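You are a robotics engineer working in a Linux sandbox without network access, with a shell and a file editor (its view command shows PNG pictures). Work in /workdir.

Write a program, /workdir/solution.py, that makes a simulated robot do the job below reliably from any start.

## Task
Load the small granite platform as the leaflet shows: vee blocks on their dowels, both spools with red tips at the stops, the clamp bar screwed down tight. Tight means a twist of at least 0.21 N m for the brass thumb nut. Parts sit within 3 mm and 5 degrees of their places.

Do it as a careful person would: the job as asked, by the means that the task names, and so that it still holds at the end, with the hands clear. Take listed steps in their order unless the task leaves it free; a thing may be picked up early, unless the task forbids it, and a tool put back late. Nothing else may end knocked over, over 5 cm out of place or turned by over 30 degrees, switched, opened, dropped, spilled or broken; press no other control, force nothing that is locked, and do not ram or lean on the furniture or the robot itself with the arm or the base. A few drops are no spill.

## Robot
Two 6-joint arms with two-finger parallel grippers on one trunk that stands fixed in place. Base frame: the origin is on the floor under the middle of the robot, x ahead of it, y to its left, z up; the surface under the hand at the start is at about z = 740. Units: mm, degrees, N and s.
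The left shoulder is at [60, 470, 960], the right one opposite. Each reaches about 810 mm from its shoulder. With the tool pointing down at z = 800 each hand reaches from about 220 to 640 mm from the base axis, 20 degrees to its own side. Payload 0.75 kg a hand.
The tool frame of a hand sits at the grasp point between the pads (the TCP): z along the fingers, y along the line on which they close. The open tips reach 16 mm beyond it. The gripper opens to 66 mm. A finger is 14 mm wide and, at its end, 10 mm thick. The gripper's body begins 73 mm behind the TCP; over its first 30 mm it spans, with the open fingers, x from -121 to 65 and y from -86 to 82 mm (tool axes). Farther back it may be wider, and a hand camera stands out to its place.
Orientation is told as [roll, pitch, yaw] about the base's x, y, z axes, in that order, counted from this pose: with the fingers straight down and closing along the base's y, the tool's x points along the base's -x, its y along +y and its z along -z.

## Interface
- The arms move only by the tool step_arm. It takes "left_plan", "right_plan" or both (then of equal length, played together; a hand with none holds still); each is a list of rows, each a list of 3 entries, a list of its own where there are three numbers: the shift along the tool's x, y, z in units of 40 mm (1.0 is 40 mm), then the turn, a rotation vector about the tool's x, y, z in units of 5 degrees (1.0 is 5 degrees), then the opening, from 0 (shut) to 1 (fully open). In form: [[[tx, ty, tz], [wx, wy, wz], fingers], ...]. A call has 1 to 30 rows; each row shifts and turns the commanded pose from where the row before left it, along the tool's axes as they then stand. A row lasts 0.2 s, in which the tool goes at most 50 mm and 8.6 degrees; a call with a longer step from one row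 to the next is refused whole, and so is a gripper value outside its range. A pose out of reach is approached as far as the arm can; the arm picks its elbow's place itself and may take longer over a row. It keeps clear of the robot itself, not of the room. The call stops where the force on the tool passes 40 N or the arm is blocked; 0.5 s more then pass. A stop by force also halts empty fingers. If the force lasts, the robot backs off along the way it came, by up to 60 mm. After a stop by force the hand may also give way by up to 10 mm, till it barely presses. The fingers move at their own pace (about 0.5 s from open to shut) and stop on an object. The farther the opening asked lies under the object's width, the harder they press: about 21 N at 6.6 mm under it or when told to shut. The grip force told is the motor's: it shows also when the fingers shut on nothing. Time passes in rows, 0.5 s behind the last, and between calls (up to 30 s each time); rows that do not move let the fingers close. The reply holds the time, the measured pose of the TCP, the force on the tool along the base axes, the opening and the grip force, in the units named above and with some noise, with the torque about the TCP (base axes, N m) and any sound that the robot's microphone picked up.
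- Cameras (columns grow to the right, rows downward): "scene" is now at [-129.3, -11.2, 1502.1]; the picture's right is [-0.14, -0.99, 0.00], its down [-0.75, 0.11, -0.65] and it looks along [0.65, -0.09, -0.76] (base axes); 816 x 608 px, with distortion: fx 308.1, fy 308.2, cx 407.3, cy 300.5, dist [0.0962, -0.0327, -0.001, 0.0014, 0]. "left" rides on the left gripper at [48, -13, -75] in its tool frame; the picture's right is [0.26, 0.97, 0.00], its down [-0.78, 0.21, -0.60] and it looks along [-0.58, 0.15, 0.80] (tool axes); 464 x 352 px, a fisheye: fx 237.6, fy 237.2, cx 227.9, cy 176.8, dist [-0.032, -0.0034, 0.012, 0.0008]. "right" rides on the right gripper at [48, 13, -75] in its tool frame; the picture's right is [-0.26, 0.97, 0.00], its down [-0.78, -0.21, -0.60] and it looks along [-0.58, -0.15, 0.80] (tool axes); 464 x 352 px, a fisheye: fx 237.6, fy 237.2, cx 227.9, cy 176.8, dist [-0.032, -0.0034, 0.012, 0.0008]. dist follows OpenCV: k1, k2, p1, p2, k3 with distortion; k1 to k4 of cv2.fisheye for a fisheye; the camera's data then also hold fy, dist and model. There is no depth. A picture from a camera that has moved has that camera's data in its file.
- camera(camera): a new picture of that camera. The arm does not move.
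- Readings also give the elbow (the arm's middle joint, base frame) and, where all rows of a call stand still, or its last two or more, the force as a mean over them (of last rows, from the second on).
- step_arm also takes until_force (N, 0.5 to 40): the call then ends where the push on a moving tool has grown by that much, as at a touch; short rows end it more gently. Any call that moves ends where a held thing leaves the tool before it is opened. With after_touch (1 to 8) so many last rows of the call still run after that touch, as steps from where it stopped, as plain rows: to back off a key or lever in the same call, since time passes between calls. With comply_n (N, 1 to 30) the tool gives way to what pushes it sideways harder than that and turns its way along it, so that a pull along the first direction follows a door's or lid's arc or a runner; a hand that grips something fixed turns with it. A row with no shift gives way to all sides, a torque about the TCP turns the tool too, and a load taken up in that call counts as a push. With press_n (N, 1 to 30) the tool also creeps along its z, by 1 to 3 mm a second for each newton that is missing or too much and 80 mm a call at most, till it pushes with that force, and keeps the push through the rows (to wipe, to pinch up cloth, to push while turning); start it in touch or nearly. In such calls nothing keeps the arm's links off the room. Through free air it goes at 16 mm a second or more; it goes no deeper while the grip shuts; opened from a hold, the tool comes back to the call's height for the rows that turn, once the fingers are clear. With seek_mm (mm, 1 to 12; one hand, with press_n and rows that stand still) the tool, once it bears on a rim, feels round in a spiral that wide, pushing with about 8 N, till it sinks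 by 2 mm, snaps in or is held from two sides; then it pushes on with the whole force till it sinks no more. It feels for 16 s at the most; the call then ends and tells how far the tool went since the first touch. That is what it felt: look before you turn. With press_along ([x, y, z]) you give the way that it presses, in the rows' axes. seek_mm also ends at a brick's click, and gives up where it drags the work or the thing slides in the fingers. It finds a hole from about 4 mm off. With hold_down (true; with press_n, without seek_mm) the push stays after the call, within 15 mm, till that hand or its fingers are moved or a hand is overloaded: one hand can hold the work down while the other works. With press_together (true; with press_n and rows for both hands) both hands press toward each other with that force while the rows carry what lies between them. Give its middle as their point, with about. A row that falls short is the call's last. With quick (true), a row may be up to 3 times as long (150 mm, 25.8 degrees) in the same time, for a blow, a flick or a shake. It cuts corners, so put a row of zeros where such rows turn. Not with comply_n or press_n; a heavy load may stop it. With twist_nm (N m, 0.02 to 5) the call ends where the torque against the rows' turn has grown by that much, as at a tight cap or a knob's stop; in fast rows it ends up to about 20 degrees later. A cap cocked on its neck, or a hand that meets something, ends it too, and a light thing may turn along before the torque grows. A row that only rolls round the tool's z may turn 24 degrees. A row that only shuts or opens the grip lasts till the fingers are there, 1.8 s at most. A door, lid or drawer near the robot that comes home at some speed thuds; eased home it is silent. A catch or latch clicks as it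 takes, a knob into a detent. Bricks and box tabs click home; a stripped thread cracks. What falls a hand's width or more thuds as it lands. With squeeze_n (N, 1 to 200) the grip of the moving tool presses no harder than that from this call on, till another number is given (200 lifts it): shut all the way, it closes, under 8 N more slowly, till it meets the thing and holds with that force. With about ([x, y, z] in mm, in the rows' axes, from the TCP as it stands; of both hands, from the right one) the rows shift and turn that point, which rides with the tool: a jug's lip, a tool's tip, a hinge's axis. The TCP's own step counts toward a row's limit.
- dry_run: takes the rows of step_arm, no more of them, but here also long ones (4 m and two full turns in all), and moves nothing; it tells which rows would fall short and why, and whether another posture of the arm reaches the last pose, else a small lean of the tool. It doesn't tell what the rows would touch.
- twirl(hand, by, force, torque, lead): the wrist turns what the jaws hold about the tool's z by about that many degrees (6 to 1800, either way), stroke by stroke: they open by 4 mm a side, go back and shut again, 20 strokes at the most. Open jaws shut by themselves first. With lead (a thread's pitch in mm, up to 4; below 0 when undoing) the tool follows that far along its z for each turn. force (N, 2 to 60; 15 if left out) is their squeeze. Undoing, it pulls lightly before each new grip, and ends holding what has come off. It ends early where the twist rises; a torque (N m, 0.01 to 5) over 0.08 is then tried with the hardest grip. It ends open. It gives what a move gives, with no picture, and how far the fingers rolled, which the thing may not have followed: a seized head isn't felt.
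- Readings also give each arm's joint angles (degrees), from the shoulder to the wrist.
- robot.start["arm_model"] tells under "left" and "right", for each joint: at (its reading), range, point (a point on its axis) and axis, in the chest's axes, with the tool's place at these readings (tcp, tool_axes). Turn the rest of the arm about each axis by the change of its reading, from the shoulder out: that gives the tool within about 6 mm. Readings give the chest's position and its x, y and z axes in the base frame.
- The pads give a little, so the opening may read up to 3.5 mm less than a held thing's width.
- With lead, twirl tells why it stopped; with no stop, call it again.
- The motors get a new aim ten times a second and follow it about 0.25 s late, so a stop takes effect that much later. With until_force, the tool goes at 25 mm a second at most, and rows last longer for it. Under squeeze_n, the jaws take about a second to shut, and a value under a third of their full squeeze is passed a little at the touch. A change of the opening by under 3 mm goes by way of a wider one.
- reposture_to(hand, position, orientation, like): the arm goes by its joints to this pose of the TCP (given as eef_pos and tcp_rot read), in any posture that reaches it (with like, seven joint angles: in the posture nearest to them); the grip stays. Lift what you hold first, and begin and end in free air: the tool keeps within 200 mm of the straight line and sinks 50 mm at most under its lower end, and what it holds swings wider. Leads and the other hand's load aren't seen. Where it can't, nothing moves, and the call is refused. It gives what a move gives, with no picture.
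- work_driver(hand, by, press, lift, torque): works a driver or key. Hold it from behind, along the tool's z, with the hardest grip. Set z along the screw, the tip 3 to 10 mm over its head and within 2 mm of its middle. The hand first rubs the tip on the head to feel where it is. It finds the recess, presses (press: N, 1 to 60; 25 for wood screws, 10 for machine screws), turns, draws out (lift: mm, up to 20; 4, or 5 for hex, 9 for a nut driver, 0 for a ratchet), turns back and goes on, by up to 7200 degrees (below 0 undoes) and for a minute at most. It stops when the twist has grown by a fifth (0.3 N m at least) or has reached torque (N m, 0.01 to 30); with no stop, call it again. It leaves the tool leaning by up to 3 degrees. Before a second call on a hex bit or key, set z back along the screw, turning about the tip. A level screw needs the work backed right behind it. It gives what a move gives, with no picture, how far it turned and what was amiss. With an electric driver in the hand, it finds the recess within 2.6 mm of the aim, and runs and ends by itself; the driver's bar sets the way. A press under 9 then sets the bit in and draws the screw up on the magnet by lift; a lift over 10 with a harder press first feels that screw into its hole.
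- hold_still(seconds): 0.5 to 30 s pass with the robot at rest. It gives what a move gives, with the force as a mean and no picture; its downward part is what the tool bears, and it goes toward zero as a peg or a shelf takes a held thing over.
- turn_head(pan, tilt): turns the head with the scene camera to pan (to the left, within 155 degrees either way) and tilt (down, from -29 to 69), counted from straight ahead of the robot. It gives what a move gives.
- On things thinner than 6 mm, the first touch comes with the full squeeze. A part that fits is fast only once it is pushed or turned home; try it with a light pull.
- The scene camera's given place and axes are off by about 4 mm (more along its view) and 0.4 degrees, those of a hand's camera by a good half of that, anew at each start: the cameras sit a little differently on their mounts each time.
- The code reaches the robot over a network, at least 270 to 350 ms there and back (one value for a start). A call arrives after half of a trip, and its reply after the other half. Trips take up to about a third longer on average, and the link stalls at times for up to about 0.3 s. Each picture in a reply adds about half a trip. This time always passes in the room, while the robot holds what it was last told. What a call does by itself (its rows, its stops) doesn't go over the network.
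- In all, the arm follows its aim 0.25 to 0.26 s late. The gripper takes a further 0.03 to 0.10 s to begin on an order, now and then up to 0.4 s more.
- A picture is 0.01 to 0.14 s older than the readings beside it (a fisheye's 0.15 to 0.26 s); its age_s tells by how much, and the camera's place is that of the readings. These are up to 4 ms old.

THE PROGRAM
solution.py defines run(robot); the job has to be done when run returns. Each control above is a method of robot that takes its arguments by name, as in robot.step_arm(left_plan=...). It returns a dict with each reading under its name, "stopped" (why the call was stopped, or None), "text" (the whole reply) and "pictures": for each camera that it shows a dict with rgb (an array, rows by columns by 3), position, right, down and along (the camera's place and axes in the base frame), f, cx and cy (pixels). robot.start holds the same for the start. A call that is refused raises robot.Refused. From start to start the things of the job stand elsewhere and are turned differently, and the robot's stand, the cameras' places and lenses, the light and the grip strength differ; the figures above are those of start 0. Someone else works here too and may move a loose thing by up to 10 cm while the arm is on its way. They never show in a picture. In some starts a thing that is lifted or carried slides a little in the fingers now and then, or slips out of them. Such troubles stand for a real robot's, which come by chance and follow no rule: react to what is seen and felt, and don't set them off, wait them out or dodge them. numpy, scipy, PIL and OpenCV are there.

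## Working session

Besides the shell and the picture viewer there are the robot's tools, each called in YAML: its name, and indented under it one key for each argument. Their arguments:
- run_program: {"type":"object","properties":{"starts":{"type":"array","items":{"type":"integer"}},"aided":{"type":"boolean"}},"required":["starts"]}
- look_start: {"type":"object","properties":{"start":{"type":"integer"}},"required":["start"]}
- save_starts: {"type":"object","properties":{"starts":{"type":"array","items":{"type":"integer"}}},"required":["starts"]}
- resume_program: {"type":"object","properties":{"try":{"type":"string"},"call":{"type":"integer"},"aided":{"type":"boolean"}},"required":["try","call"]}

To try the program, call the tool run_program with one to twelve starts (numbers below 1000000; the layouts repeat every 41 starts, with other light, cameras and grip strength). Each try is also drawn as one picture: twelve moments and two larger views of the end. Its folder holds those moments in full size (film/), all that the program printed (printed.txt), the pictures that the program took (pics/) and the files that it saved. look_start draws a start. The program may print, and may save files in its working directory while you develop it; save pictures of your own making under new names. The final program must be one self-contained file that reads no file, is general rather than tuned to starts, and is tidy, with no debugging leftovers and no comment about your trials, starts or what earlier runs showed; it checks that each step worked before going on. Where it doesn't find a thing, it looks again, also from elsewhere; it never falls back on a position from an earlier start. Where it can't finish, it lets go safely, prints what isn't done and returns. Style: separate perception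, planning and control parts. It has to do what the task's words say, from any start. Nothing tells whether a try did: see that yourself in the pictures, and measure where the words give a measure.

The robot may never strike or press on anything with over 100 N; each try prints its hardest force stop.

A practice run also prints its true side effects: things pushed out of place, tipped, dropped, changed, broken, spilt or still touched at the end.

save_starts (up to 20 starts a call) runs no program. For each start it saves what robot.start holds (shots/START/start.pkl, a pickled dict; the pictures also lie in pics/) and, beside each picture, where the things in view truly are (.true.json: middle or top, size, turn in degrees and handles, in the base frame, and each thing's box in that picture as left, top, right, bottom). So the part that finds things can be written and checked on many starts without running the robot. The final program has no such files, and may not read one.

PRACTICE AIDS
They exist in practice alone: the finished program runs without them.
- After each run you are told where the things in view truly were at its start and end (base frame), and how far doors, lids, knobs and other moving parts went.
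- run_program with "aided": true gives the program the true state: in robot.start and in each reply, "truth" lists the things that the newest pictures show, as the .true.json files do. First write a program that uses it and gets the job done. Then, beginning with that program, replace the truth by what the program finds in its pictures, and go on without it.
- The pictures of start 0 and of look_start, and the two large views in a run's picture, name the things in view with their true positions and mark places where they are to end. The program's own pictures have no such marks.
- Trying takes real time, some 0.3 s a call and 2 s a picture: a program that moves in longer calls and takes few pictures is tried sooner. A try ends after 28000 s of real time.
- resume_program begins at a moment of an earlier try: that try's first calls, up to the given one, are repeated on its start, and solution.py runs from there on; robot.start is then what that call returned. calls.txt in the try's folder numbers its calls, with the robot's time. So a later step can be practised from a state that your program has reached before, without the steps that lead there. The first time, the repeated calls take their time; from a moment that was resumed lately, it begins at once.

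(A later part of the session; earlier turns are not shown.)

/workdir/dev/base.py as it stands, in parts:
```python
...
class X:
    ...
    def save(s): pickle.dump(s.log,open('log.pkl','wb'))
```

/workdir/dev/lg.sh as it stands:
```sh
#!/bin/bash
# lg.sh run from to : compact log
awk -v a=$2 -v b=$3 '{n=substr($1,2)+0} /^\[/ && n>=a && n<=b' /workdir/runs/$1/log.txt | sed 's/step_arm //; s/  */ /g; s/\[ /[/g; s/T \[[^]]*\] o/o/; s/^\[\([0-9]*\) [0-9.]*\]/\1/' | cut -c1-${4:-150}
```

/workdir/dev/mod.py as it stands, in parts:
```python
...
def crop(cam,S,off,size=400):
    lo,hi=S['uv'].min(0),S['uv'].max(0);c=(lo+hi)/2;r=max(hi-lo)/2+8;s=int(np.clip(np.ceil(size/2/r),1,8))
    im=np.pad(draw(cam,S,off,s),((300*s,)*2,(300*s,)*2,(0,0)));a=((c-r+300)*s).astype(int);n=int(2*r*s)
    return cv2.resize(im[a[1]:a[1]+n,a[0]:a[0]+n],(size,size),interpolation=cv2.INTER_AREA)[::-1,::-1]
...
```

```bash
cd /workdir; grep -n "SETBACK\|filled\|leg \|snug\|tight" runs/027_start24/log.txt | cut -c1-160; for s in 20 21 22 23 24 25 26 27 29 30 31; do echo == $s; grep "wring" runs/027_start$s/log.txt | awk '{printf "%s/%s ", $4,$6} END{print ""}'; done
```

```text
44:[25 69.2] leg vee block left 0 310 None 10.4
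82:[48 114.2] leg vee block right 6 305 far left vee block 5.7
124:[76 199.4] filled far left vee block
131:[79 212.3] leg vee block left 0 0 None 8.5
174:[103 262.4] leg vee block right 1 310 far right vee block 6.4
179:[106 270.6] SETBACK the vee block is not where it was
202:[118 302.8] leg vee block left 0 0 None 7.1
247:[143 352.3] leg vee block right 1 300 far right vee block 6.9
299:[176 433.2] filled far right vee block
307:[179 441.3] leg vee block left 0 310 near left vee block 2.4
348:[205 498.3] filled near left vee block
353:[207 505.8] leg vee block left 0 0 None 4.4
390:[229 548.7] leg vee block right 0 310 near right vee block 4.3
427:[253 592.2] filled near right vee block
435:[256 607.7] leg spool left 1 300 None 6.1
476:[280 663.0] leg spool left 0 225 left spool 2.5
521:[307 747.9] filled left spool
530:[311 761.5] leg spool right 1 290 None 6.0
571:[335 815.2] leg spool right 0 115 right spool 1.1
609:[359 878.4] filled right spool
623:[363 891.5] leg clamp bar right 2 310 clamp bar 11.0
720:[423 1029.1] filled clamp bar
727:[426 1039.1] leg thumb nut left 0 325 left thumb nut 1.1
773:[454 1084.8] filled left thumb nut
944:[553 1348.1] snug left thumb nut
951:[556 1356.8] leg thumb nut right 0 335 right thumb nut 0.5
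987:[579 1400.4] filled right thumb nut
1141:[669 1658.5] snug right thumb nut
1216:[714 1729.3] SETBACK the left hand does not get to its place
1330:[782 1853.0] tight right thumb nut
1379:[813 1908.8] SETBACK the left hand does not get to its place
1462:[858 1995.7] SETBACK the left hand does not get to its place
1557:[911 2098.3] SETBACK the left hand met something: stopped in row 1 (left hand): the force on the tool passed its limit at 40 N (the readings are from after
1636:[955 2187.3] SETBACK the left hand met something: stopped in row 2 (left hand): the force on the tool passed its limit at 40 N (the readings are from after
1717:[999 2276.9] SETBACK the left hand does not get to its place
1788:[1037 2356.0] SETBACK the left hand does not get to its place
1861:[1076 2433.2] SETBACK the left hand does not get to its place
== 20
4/0.33 4/0.43 4/0.53 4/0.18 4/0.39 4/0.21 4/0.22 4/0.21 4/0.5 4/0.44 4/0.1 4/0.46 4/0.37 4/0.57 4/0.58 4/0.58 
== 21
4/0.17 4/0.47 4/0.41 4/0.29 4/0.54 4/0.47 4/0.34 4/0.15 4/0.08 4/0.29 4/0.41 4/0.13 4/0.31 4/0.15 4/0.3 4/0.12 
== 22
4/0.27 4/0.16 4/0.21 4/0.2 4/0.18 4/0.3 4/0.17 4/0.33 4/0.22 4/0.16 4/0.23 4/0.58 4/0.53 4/0.43 4/0.61 4/0.52 4/0.46 4/0.58 4/0.22 4/0.48 4/0.52 4/0.49 4/0.46 4/0.48 4/0.38 4/0.53 4/0.53 4/0.41 4/0.48 4/0.46 4/0.61 4/0.48 4/0.45 4/0.56 4/0.47 4/0.49 4/0.6 4/0.44 4/0.56 4/0.52 4/0.3 4/0.5 4/0.47 4/0.39 4/0.45 4/-0.06 4/0.42 4/-0.02 
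== 23
4/0.42 4/0.32 4/0.41 4/0.5 4/0.37 4/0.52 4/0.26 4/0.46 4/0.67 4/0.51 4/0.21 4/0.77 4/0.14 4/0.4 4/0.28 4/0.57 
== 24
4/0.09 4/0.34 4/0.19 4/0.14 4/0.34 4/0.32 4/0.38 4/0.66 4/0.38 4/0.39 4/0.45 4/0.42 4/0.2 4/0.17 4/0.55 4/0.22 4/0.15 4/0.19 4/0.17 4/0.48 4/0.14 4/0.21 4/0.14 4/0.39 4/0.24 4/0.22 4/0.36 4/0.6 
== 25
4/0.22 4/0.15 4/0.14 4/0.49 4/0.49 4/0.36 4/0.64 4/0.32 4/0.53 4/0.14 4/0.31 4/0.72 4/0.37 4/0.48 4/0.66 4/0.59 
== 26
4/0.23 4/0.46 4/0.39 4/0.32 4/0.5 4/0.08 4/0.48 4/0.27 4/0.5 4/0.41 4/0.28 4/0.33 4/0.7 4/0.14 4/0.41 4/0.21 
== 27
4/0.45 4/0.22 4/0.07 4/0.42 4/0.25 4/0.4 4/0.28 4/0.35 4/0.3 4/0.3 4/0.24 4/0.43 4/0.29 4/0.27 4/0.39 4/0.35 
== 29
4/0.37 4/0.21 4/0.15 4/0.37 4/0.08 4/0.47 4/0.29 4/0.43 4/0.12 4/0.13 4/0.16 4/0.1 4/0.0 4/0.31 4/0.16 4/0.16 
== 30
4/0.35 4/0.33 4/0.22 4/0.42 4/0.32 4/0.25 4/0.36 4/0.39 4/0.27 4/0.17 4/0.37 4/0.15 4/0.23 4/0.18 4/0.28 4/0.21 
== 31
4/0.18 4/0.12 4/0.22 4/0.08 4/0.14 4/0.36 4/0.1 4/0.17 4/0.29 4/0.46 4/0.34 4/0.37 4/0.58 4/0.34 4/0.43 4/0.37 
```

```bash
cd /workdir; dev/lg.sh 027_start28 336 384 170 | grep -v stock; cat runs/027_start24/printed.txt | tail -30 | cut -c1-400; ls runs/027_start24 | grep -v "^c" 
```

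```text
336 found clamp bar 0.96 186 [541.2 -374.7 747.5] [540.4 -373.1 747.4] [-0. -0. 1. 739.9]
336 leg clamp bar right 2 315 clamp bar 8.9
337 . right 25 [513.7 -320.1 799.8] F [-0.9 -1.3 2.2] o 65.8 0.1 
338 . right 1 [513.5 -320.2 799.7] F [1.6 1.9 2.4] o 34.7 0.0 
339 pick clamp bar 20 share 0.95 193 [-0.5 1.1 -0.8] [0.4 0.3 0. ] [0.1 0.3 0.2]
340 . right 3 [519.7 -329.9 780.1] F [0.7 1.6 2.4] o 34.7 0.1 
341 pick clamp bar 0 share 0.87 206 [-0. -1.2 -0.5] [-0.4 0.6 0. ] [0. 0.1 0.1]
342 . right 3 [523.8 -338.8 761.5] F [-5.9 -3.4 3.5] o 34.7 0.0 
343 . right 3 [524.5 -339.3 761. ] F [-6.5 -3.1 4.4] o 21.4 23.7 
343 gripped 21.4 of 22 23.7
344 . right 3 [523. -339.5 773.7] F [6.8 4.5 -6.9] o 21.4 23.1 
345 held 21.4 moved [-0.9 0.2 -1.2] [0.3 -0.1 -0.6] F [6.8 4.5 -6.9]
346 . right 8 [523.1 -341.2 976.5] F [1.8 -0.1 -5.7] o 21.4 23.8 
347 . right 14 [320.1 -270.6 999.9] F [5.9 4.2 -0.8] o 21.4 23.5 
348 . right 16 [571.8 -83.8 972.8] F [-14. -6.5 -3. ] o 21.4 23.6 
349 . right 4 [595.1 -72.6 912.6] F [-14.6 -5.8 -2.4] o 21.4 23.6 
350 held 21.4 moved [-0. 0.2 -0.3] [0.3 0.2 -0. ] F [-14.6 -5.8 -2.4]
351 . right 2 [593.4 -73. 897.6] F [8.5 3.7 0.1] o 21.4 23.4 
352 held 21.4 moved [0.1 -0.1 0.1] [-0. 0.1 0.2] F [8.5 3.7 0.1]
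352 line up [-1. -0.9 -3.9] [-0.6 0.3 0.2]
353 . right 1 [594.9 -72.7 894.8] F [14.5 6.7 -2.4] o 21.4 23.4 
354 held 21.4 moved [0. -0. 0.] [-0. 0. 0.] F [14.5 6.7 -2.4]
354 line up [0.6 -0.2 -6. ] [0.2 0.2 -0.1]
355 . right 1 [594.9 -71.5 909.3] F [-12.5 -6.1 -2.6] o 21.4 23.8 
356 held 21.4 moved [-0. 0.1 -0.1] [-0. -0.1 -0.1] F [-12.5 -6.1 -2.6]
356 line up [0.5 1.1 9.1] [0.4 -0.3 0.3]
357 . right 2 [593.3 -73.1 889.9] F [16.5 7.2 -3. ] o 21.4 24.0 
358 held 21.4 moved [0.1 -0.2 0.1] [-0. 0.1 0.2] F [16.5 7.2 -3. ]
358 line up [-0.8 -1. -11.9] [-0.6 0.8 -0.1]
359 . right 2 [596.2 -72.1 908.2] F [16.4 8.2 -2.4] o 21.4 23.9 
360 held 21.4 moved [-0.1 0.2 -0.1] [0. -0.1 -0.3] F [16.4 8.2 -2.4]
360 line up [1.9 0.1 8.4] [0.6 -0.8 0.2]
361 . right 4 [594.9 -73.1 891.6] F [3. 1.1 1.7] o 21.4 23.9 
362 . right 17 [593.8 -72.7 891.4] F [5.3 2.6 -4. ] o 21.4 23.5 
363 held 21.4 moved [-0.1 -0.5 0.5] [-0.4 0.6 0.4] F [5.3 2.6 -4. ]
363 seen [-0.3 -0.2 21.4] [-1.1 0.9 0.3] [5.3 2.6 -4. ]
364 . right 17 [594.9 -72. 895. ] F [4.4 1.3 -2. ] o 21.4 23.9 
365 held 21.4 moved [0.1 0.3 -0.4] [0.4 0.6 -0.2] F [4.4 1.3 -2. ]
365 seen [0.5 -0.2 24.3] [-1.4 0.2 0.1] [4.4 1.3 -2. ]
366 . right 17 [593.3 -72.3 887.7] F [10.3 6. -2.7] o 21.3 23.8 
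367 held 21.3 SLID moved [-0.3 0. -0. ] [-1. 3.6 0.5] F [10.3 6. -2.7]
367 seen [-1.2 -0.8 16. ] [-5.3 1.7 0.2] [10.3 6. -2.7]
368 . right 17 [593.6 -71.7 887.5] F [17.2 7.6 -1.9] o 21.3 23.9 
369 held 21.3 moved [-0.3 0.1 0.5] [-0.1 2.3 -0.5] F [17.2 7.6 -1.9]
369 seen [-1.6 -0.2 14.7] [-7.3 1.6 0.7] [17.2 7.6 -1.9]
370 . right 17 [594.7 -71.8 890.3] F [-5.4 -2.6 -3.9] o 21.3 23.3 
371 held 21.3 moved [0.1 -0.1 -0.1] [-0.3 -0.3 -0.1] F [-5.4 -2.6 -3.9]
371 seen [-0.3 -0.4 17.5] [-7. 1.6 0.6] [-5.4 -2.6 -3.9]
372 . right 17 [594.1 -71.5 888.2] F [-3.6 -2. -3.4] o 21.3 23.4 
373 held 21.3 moved [-0.1 0.1 0.1] [-0.1 0.2 -0.2] F [-3.6 -2. -3.4]
373 seen [-1.1 -0.3 15.3] [-7.4 1.3 1. ] [-3.6 -2. -3.4]
374 . right 17 [594.1 -71.3 888.8] F [14.7 6.1 -2. ] o 21.3 23.6 
375 held 21.3 SLID moved [0. -0.1 0.1] [-0.1 0.3 0.2] F [14.7 6.1 -2. ]
375 seen [-0.8 -0.3 15.5] [-7.9 1.7 0.3] [14.7 6.1 -2. ]
376 . right 17 [594.8 -71.7 890.2] F [-2. -3.2 -2.6] o 21.3 23.9 
377 held 21.3 moved [0. 0. -0.1] [-0.1 -0.9 -0.4] F [-2. -3.2 -2.6]
377 seen [-0.2 -0.3 17.5] [-6.8 1.2 0.7] [-2. -3.2 -2.6]
377 SETBACK the clamp bar does not go on
378 . right 6 [583.4 -73.8 884.8] F [1.4 1.6 -2.6] o 22.0 24.1 stopped in row 6 (right hand): the force on the tool passed its limit at 40 N (the readings are from after 
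380 . right 6 [577.6 -76.4 893.8] F [2.8 0.4 -1.1] o 22.3 23.6 stopped in row 4 (right hand): the force on the tool passed its limit at 40 N (the readings are from after 
380 SETBACK the right hand stopped: stopped in row 4 (right hand): the force on the tool passed its limit at 40 N (the readings are from after the stop); the commanded po
381 . right 6 [572.6 -76. 900.3] F [-1.2 0.8 -1.9] o 22.5 23.9 stopped in row 6 (right hand): the force on the tool passed its limit at 40 N (the readings are from after 
383 . right 5 [562.9 -79.2 951.4] F [-12.7 -6.6 -1. ] o 0.0 18.7 stopped in row 4 (right hand): the held thing left the tool; the commanded pose is now the measured one 
383 SETBACK the right hand stopped: stopped in row 4 (right hand): the held thing left the tool; the commanded pose is now the measured one
384 . right 15 [291.9 -426.7 1006.8] F [6.3 0.8 1.6] o 0.0 19.1 
[76 199.4] filled far left vee block
setback: the vee block is not where it was
[176 433.2] filled far right vee block
[205 498.3] filled near left vee block
[253 592.2] filled near right vee block
[307 747.9] filled left spool
[359 878.4] filled right spool
[423 1029.1] filled clamp bar
[454 1084.8] filled left thumb nut
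[553 1348.1] snug left thumb nut
[579 1400.4] filled right thumb nut
[669 1658.5] snug right thumb nut
setback: the left hand does not get to its place
[782 1853.0] tight right thumb nut
setback: the left hand does not get to its place
setback: the left hand does not get to its place
setback: the left hand met something: stopped in row 1 (left hand): the force on the tool passed its limit at 40 N (the readings are from after the stop); the commanded pose is now the measured one
setback: the left hand met something: stopped in row 2 (left hand): the force on the tool passed its limit at 40 N (the readings are from after the stop); the commanded pose is now the measured one
setback: the left hand does not get to its place
setback: the left hand does not get to its place
setback: the left hand does not get to its place
not done: the left thumb nut is not tight
real 3500 cpu 368
film
film.png
log.txt
pics
printed.txt
solution.py
```

```bash
cd /workdir; dev/lg.sh 027_start24 669 716 170 | grep -v stock; dev/lg.sh 027_start21 100 175 150 | grep -v stock | grep -v "\. right\|\. left" | head -70
```

```text
669 . right 6 [576.1 -146.8 957.9] F [9. 6.4 -0.3] o 40.0 0.1 
669 snug right thumb nut
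669 CHECKPOINT step
670 . right 26 [291.8 -428.5 1012.4] F [6.4 1.4 1.5] o 40.0 0.2 
671 . left 23 [559.3 40.4 925.3] F [-9.8 11.3 -1.5] o 39.4 0.1 
672 . left 1 [559.8 39.5 925.4] F [-9.5 11.2 -0.3] o 39.4 0.0 
674 . left 4 [571.3 41.5 902.7] F [-10.9 10.8 0. ] o 39.4 0.1 
675 nut 0.84 108 [0.3 -0.2 -0.2] expected 0.1
676 . left 3 [578.7 42.4 887.3] F [-9.6 11.9 1.6] o 39.4 0.1 
677 . left 10 [580.3 47.4 889.3] F [-2.6 4.9 -3.7] o 28.6 28.1 stopped in row 7 (left hand): the torque grew by the amount asked; the commanded pose is now the measured o
678 . left 1 [580.2 47.2 889.4] F [0.6 -0.2 -6.2] o 28.6 28.1 
679 . left 1 [580.7 47.2 890. ] F [-3.4 3. -0.9] o 40.5 0.0 
680 . left 6 [582.1 39.7 904.8] F [-10.3 12. 0.3] o 40.5 0.0 
680 stroke 0 stopped 0
681 nut 0.77 103 [-0. -0.4 0.2] expected -0.2
682 . left 1 [581.8 39.3 904. ] F [6. -7.2 1.8] o 40.5 0.0 
683 . left 1 [581.9 39.3 901.8] F [0.2 -0.5 2.5] o 40.5 0.0 
684 . left 3 [581. 42.7 888.1] F [2.7 -3.9 2.9] o 40.5 0.1 
685 . left 1 [581.4 42.2 885.2] F [5.3 -7.2 7.7] o 40.1 0.2 
686 . left 1 [580.6 42.7 885.7] F [12.2 -13.8 1.7] o 40.4 0.7 
687 . left 3 [579. 46.6 887. ] F [8.6 -10.2 -2.8] o 28.7 27.5 
687 wring 4 0 0.09 28.7
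688 . left 1 [578.7 46.7 886.8] F [-4.7 6.7 1.2] o 28.6 27.4 
689 . left 1 [578.6 46.9 885.9] F [-1.8 3.5 1.1] o 40.4 0.0 
690 . left 5 [573.9 41.1 884.9] F [-10.7 10.6 2. ] o 40.3 0.1 
691 . left 1 [576.2 40.6 885.9] F [-10.5 9.1 3.6] o 40.5 0.4 
692 . left 1 [582.1 43.3 885.2] F [1.4 -5.1 7.3] o 40.5 0.1 
693 . left 1 [581.3 44.7 885.8] F [8.8 -9.5 -1.1] o 40.7 0.6 
694 . left 1 [580.8 45.2 885.4] F [6.6 -8.9 7.9] o 40.7 0.9 
695 . left 3 [580.7 47.9 887.3] F [10.2 -12.2 0.2] o 28.7 28.0 
695 wring 4 0.5 0.34 28.7
696 . left 1 [580.7 47.8 886.9] F [1.5 -4.4 8. ] o 28.4 27.8 
697 . left 1 [580.9 49.1 884.5] F [1.1 -2. 4.3] o 40.4 0.5 
698 . left 5 [575.5 43.2 884. ] F [-18.2 15. 7.4] o 39.5 0.1 
699 . left 1 [575.8 42.9 884. ] F [-23.8 15.7 8.7] o 39.2 0.1 
700 . left 1 [575.7 42.4 883.8] F [-25. 14.6 11. ] o 39.0 0.1 
701 . left 1 [575.9 42.3 883.6] F [-20.5 5.6 14.3] o 38.6 0.1 
702 . left 1 [575.8 42.3 883.6] F [-26.5 13.8 14.2] o 38.4 0.0 
703 . left 3 [575.3 41.6 885.8] F [2.8 -2.3 0.1] o 34.7 0.8 stopped in row 1 (left hand): the force on the tool passed its limit at 40 N (the readings are from after the 
703 wring 4 1 0.19 34.7
704 . left 1 [576.1 43.4 886.1] F [-7.6 7.9 0.6] o 28.8 28.0 
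705 . left 1 [576.9 42. 887.1] F [-2.5 3.8 -0.7] o 39.8 0.1 
706 . left 2 [581.3 40.1 900.5] F [-9.2 12.6 -0.1] o 39.8 0.1 
707 . left 3 [581.4 41.9 892.8] F [2.7 -2.1 2.2] o 39.8 0.0 
708 . left 2 [580. 42.5 885.1] F [7.3 -9.4 11.1] o 39.6 0.0 
709 . left 3 [579.9 47.2 887.3] F [8.3 -10.6 -1. ] o 28.8 27.7 
709 wring 4 0.25 0.14 28.8
710 . left 1 [579.8 47.2 887. ] F [-0.9 1.2 4.4] o 28.5 27.9 
711 . left 1 [579.4 47.7 884.4] F [1.8 -2.2 3.1] o 39.8 0.5 
712 . left 5 [573.5 41.5 883.7] F [-15.4 14. 4.4] o 39.0 0.0 
713 . left 1 [574. 40.8 883.5] F [-29.2 20.5 8. ] o 37.8 0.1 
714 . left 1 [574.4 40.7 883.3] F [-30.5 18.8 11.7] o 37.3 0.0 
714 SETBACK the left hand does not get to its place
715 . left 1 [574.3 40.8 883.4] F [-22.4 14.8 11.3] o 37.9 0.1 
716 . left 1 [575. 42.9 883.2] F [-25.1 16.8 13.9] o 42.9 0.0 
101 pick vee block 0 share 0.0 0 [0. 0. -0.] [0. 0. 0.] [2. 2. 2.]
101 SETBACK the vee block is not where it was
106 survey [('vee block', [280.0, 146.0, 755.0], 1), ('vee block', [422.0, 126.0, 755.0], 1), ('vee block', [550.0, 153.0, 755.0], 1), ('spool', [293.
106 CHECKPOINT step
108 seat far left vee block 0.99 85 86 [0.4 0.2 -0.2] [0.5 -0.3 0.5] [0.5 0.3 0.6] True
108 CHECKPOINT step
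111 found vee block 0.94 76 [422.1 125.4 755. ] [421.4 125.4 755.2] [-0. -0. 1. 740.2]
111 found vee block 0.81 85 [283.9 144.7 755. ] [282. 144.9 755. ] [0. 0. 1. 740.]
111 found vee block 0.98 63 [550.6 151.9 755. ] [549.1 151. 754.9] [0. 0.8 0.6 745.9]
111 leg vee block left 0 0 None 3.2
114 pick vee block 20 share 1.0 177 [1. 0.6 -0.2] [-0.4 -0.4 -0.2] [0.1 0.1 0.3]
116 pick vee block 0 share 0.98 195 [-0.2 0.2 -0.2] [-0.3 0.1 0.1] [0. 0.1 0.2]
118 gripped 31.2 of 32.0 32.6
120 held 31.2 moved [-1.5 -0. -0.5] [0.3 -0. 0. ] F [-0.1 0.2 -7.1]
123 held 31.2 moved [-0.1 -0. 0.1] [-0.1 0.2 -0.1] F [-4.6 7.2 -0.2]
125 lower 2 1.6 [2. -1.7 1.7]
126 lower -1 -0.2 [-1. 3.8 6.9]
127 lower -4 -0.3 [-2.5 4.2 11. ]
133 found vee block 1.0 134 [322.6 101.8 755. ] [322.8 100.3 756.4] [0. -0. 1. 741.4]
133 found vee block 1.0 77 [421.7 129.6 755. ] [421.6 127.2 756. ] [0. -0. 1. 741.]
133 leg vee block right 0 25 far right vee block 1.5
138 pick vee block 20 share 0.95 144 [-0.1 -1.8 0.5] [-1.3 -0.3 0.2] [0.1 0.1 0.5]
140 pick vee block 0 share 0.9 140 [0.7 0.7 2.6] [1.3 0.1 -0.1] [0.1 0.1 0.4]
142 gripped 31.4 of 32.0 32.3
144 held 31.4 moved [-0.6 0.2 1.6] [-0.5 0.3 -0.5] F [-0.5 -1.5 -5.9]
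149 held 31.4 moved [0.8 0.9 -1.6] [-0. -0.3 0.3] F [1.2 2.2 2.3]
151 held 31.4 moved [0. -0. -0.] [0. 0.1 0. ] F [1.6 2.2 1.4]
151 line up [-1.4 -0.3 -0.8] [0.1 0. -0.2]
153 held 31.4 moved [0. 0.1 -0.1] [0.1 0.1 0.1] F [-6.4 -8.2 -1.2]
153 line up [-1.8 -0.4 -1.7] [-0.2 0.2 -0.1]
155 held 31.4 moved [-0.1 0. 0.2] [-0.1 -0.2 -0.1] F [-6.5 -7.9 -1.3]
155 line up [-0.8 1. -0.8] [-0.2 0.1 0.3]
157 held 31.4 moved [0. -0. -0.1] [0.2 0. 0.1] F [-0.9 -1.4 -5. ]
157 line up [-1. 0.4 -0.3] [-0. 0.2 -0.1]
160 held 31.4 moved [-0. -0. -0.1] [-0.2 0.1 0.2] F [-6.8 -6.8 7.4]
160 seen [-0.7 1.9 17.8] [-0.1 -0.6 0.1] [-6.8 -6.8 7.4]
162 held 31.5 moved [-0. 0.1 -0. ] [-0.1 0. 0.1] F [-9.6 -8.7 7.7]
162 seen [-1. 1.4 17.6] [0.1 -0.6 0. ] [-9.6 -8.7 7.7]
164 held 31.5 moved [-0.1 -0.1 0.1] [-0. -0.1 -0.1] F [-8.3 -8.7 10.3]
164 seen [0.1 1.4 17.4] [-0.1 -0.8 0.1] [-8.3 -8.7 10.3]
167 held 31.5 moved [0. 0.1 -0.1] [0.1 0. 0.1] F [2.4 3.9 0.9]
167 line up [-1.9 -0.8 -1.5] [-0. 0.3 -0.5]
169 held 31.5 moved [-0. -0.1 0.1] [-0. -0.1 -0. ] F [-8.8 -11.1 -1.1]
169 line up [-1.1 1.6 -0.7] [-0.1 -0.1 -0.1]
171 held 31.5 moved [-0.7 -0.8 1.4] [-0.2 -0.1 -0.4] F [-1.1 -0.8 -2.3]
171 line up [-0.1 1.8 -2. ] [-0.4 0.2 0.4]
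173 held 31.5 moved [0.7 0.7 -1.3] [0.2 0.1 0.4] F [9.6 12.1 -3.8]
173 line up [-0.2 0.1 2.3] [0.3 0.1 -0.3]
```

```bash
cd /workdir; dev/lg.sh 027_start21 175 260 150 | grep -v stock | grep -v "\. right\|\. left" | head -90; python3 -c "
from PIL import Image
import glob
fs=['runs/027_start21/c%04d_right.jpg'%k for k in (157,160,164)]
ims=[Image.open(f).crop((100,60,380,300)).resize((840,720),Image.LANCZOS) for f in fs[:2]]
s=Image.new('RGB',(1680,720))
for i,m in enumerate(ims): s.paste(m,(840*i,0))
s.save('/tmp/v21.png')"
```

```text
176 held 31.5 moved [0. 0.1 -0.1] [0. 0. -0.] F [-9.9 -10.5 7.6]
176 seen [-1.6 0.4 17.5] [-0.1 -0.3 0. ] [-9.9 -10.5 7.6]
178 held 31.5 moved [0. -0.1 -0.1] [-0.1 -0.1 -0. ] F [-6.9 -7.8 7.8]
178 seen [-0.4 1.4 17.6] [-0.1 -0.4 0.3] [-6.9 -7.8 7.8]
180 held 31.5 moved [0. 0.1 -0.2] [-0. 0.1 -0. ] F [-9.6 -10.7 9.4]
180 seen [-0.8 0.5 17.7] [-0.1 -0.5 -0. ] [-9.6 -10.7 9.4]
183 held 31.5 moved [-0. -0. 0.] [0. -0.1 0. ] F [-7.8 -8.7 -0.1]
183 line up [-1.4 0.7 0.8] [0.2 -0.1 -0.2]
185 held 31.5 moved [-0. 0.1 -0. ] [-0. 0. 0.] F [-8.4 -9.3 -1.3]
185 line up [-0.4 0.9 0.3] [0.3 -0.1 -0.2]
188 held 31.5 moved [-0. -0. 0.] [0. 0. -0.] F [-8.9 -9.5 6.5]
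188 seen [-0.5 0.5 17.6] [-0. -0. 0.2] [-8.9 -9.5 6.5]
190 held 31.5 moved [-0. -0.1 0.1] [-0. 0. 0.] F [-9.9 -9.8 8. ]
190 seen [0.8 1.8 17.6] [0. -0.5 0.2] [-9.9 -9.8 8. ]
192 held 31.5 moved [0.1 0.1 -0.1] [0.1 -0.4 -0. ] F [-10.7 -10.6 9. ]
192 seen [-0.4 0.8 17.7] [0.2 -0.3 0.2] [-10.7 -10.6 9. ]
195 held 31.5 moved [-0. -0. 0.] [0. -0. -0.] F [8.3 7.9 -2.1]
195 line up [0.1 2.5 3.6] [0.2 0.2 -0.1]
197 held 31.5 moved [-0. 0. 0.] [0. -0. -0.] F [4. 3.3 -1.1]
197 line up [-0.6 -0. -0.3] [-0.3 0.2 0.1]
200 held 31.5 moved [0. -0. -0.1] [0.1 0. -0.1] F [-8. -6.8 8.1]
200 seen [-0.7 0.1 17.7] [0. -0.2 0.2] [-8. -6.8 8.1]
202 held 31.5 moved [-0. -0. -0.] [-0. -0.1 -0.1] F [-8.3 -10. 8.9]
202 seen [1. 0.5 17.6] [-0.1 -0.5 0.1] [-8.3 -10. 8.9]
204 held 31.5 moved [0. 0. -0.1] [-0. -0. -0.] F [-5.9 -5.1 11. ]
204 seen [-0.5 0.1 17.6] [-0.2 -0.4 0.1] [-5.9 -5.1 11. ]
207 held 31.5 moved [0. 0. -0.1] [-0. 0.1 0. ] F [-5.4 -6.1 0.6]
207 line up [0.1 -0.3 -0.9] [0. -0.3 0. ]
210 held 31.5 moved [-0. -0.1 0.1] [0. -0.1 -0. ] F [-10. -12.2 7.8]
210 seen [-0.8 -0.2 17.6] [-0.2 -0. -0.1] [-10. -12.2 7.8]
212 held 31.5 moved [0. 0. -0.1] [-0. 0.1 0.1] F [-9.5 -10.6 9.8]
212 seen [-0.2 0.4 17.6] [-0.1 -0.3 0.1] [-9.5 -10.6 9.8]
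214 held 31.5 moved [0.1 0. -0.3] [0. 0. 0.1] F [-10.3 -11.3 11.1]
214 seen [0.4 0.1 17.8] [0. -0.6 0.1] [-10.3 -11.3 11.1]
217 held 31.5 moved [-0. 0. 0.1] [-0. -0.1 0. ] F [10.7 10.6 -3.1]
217 line up [0.7 1. 2.6] [-0.1 -0.1 -0.3]
220 held 31.4 moved [-0.1 -0.2 0.3] [0. 0.8 -0.1] F [-4.2 -7.8 0.9]
220 seen [0.1 -0. 8.9] [-0.2 -0.7 -0. ] [-4.2 -7.8 0.9]
226 seat far right vee block 1.0 106 106 [-0.1 -0.2 1.5] [-0.1 1.3 0.4] [0.1 0.1 0.5] True
226 filled far right vee block
226 CHECKPOINT step
229 found vee block 0.85 99 [422.9 124.3 755. ] [422.4 124.9 754.9] [0. -0. 1. 739.9]
229 leg vee block left 0 335 near left vee block 0.6
232 pick vee block 20 share 0.93 170 [-0. 1.2 0.3] [-0.6 -0.3 -0. ] [0.1 0.2 0.2]
234 pick vee block 0 share 0.95 209 [0.4 -0.2 -0. ] [0.1 -0.1 0.1] [0.1 0.1 0.1]
236 gripped 31.5 of 32.0 32.2
238 held 31.5 moved [1.1 -0.1 -0.4] [0.1 -0. -0.1] F [0.3 -0.9 -6.2]
242 held 31.5 moved [0.7 0. 1.4] [-0. -1.7 -0. ] F [-7.9 13.2 -2.6]
244 held 31.5 moved [-0. 0. 0.] [0. 0.1 0. ] F [-8.1 11.9 -1.9]
244 line up [1.8 0.7 -0.4] [-0.2 0.2 0.2]
246 held 31.5 moved [0.1 -0. -0. ] [-0. -0.2 0. ] F [10.8 -14.1 -1.7]
246 line up [0.1 0.8 -1.5] [0.3 -0.2 0.2]
249 held 31.5 moved [0. 0. -0.] [-0. -0.2 -0. ] F [3.5 -3.5 -6. ]
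249 seen [0.1 0.3 8.8] [0.2 0. 0.1] [3.5 -3.5 -6. ]
255 seat near left vee block 0.99 150 151 [-0.1 0.1 0.1] [-0. 0.3 0.1] [0.2 0.1 0.2] True
255 filled near left vee block
255 CHECKPOINT step
259 found vee block 0.9 118 [549.6 151.5 755. ] [548.1 151.1 755.6] [0. 0. 1. 740.6]
259 leg vee block left 2 320 near right vee block 1.9
```

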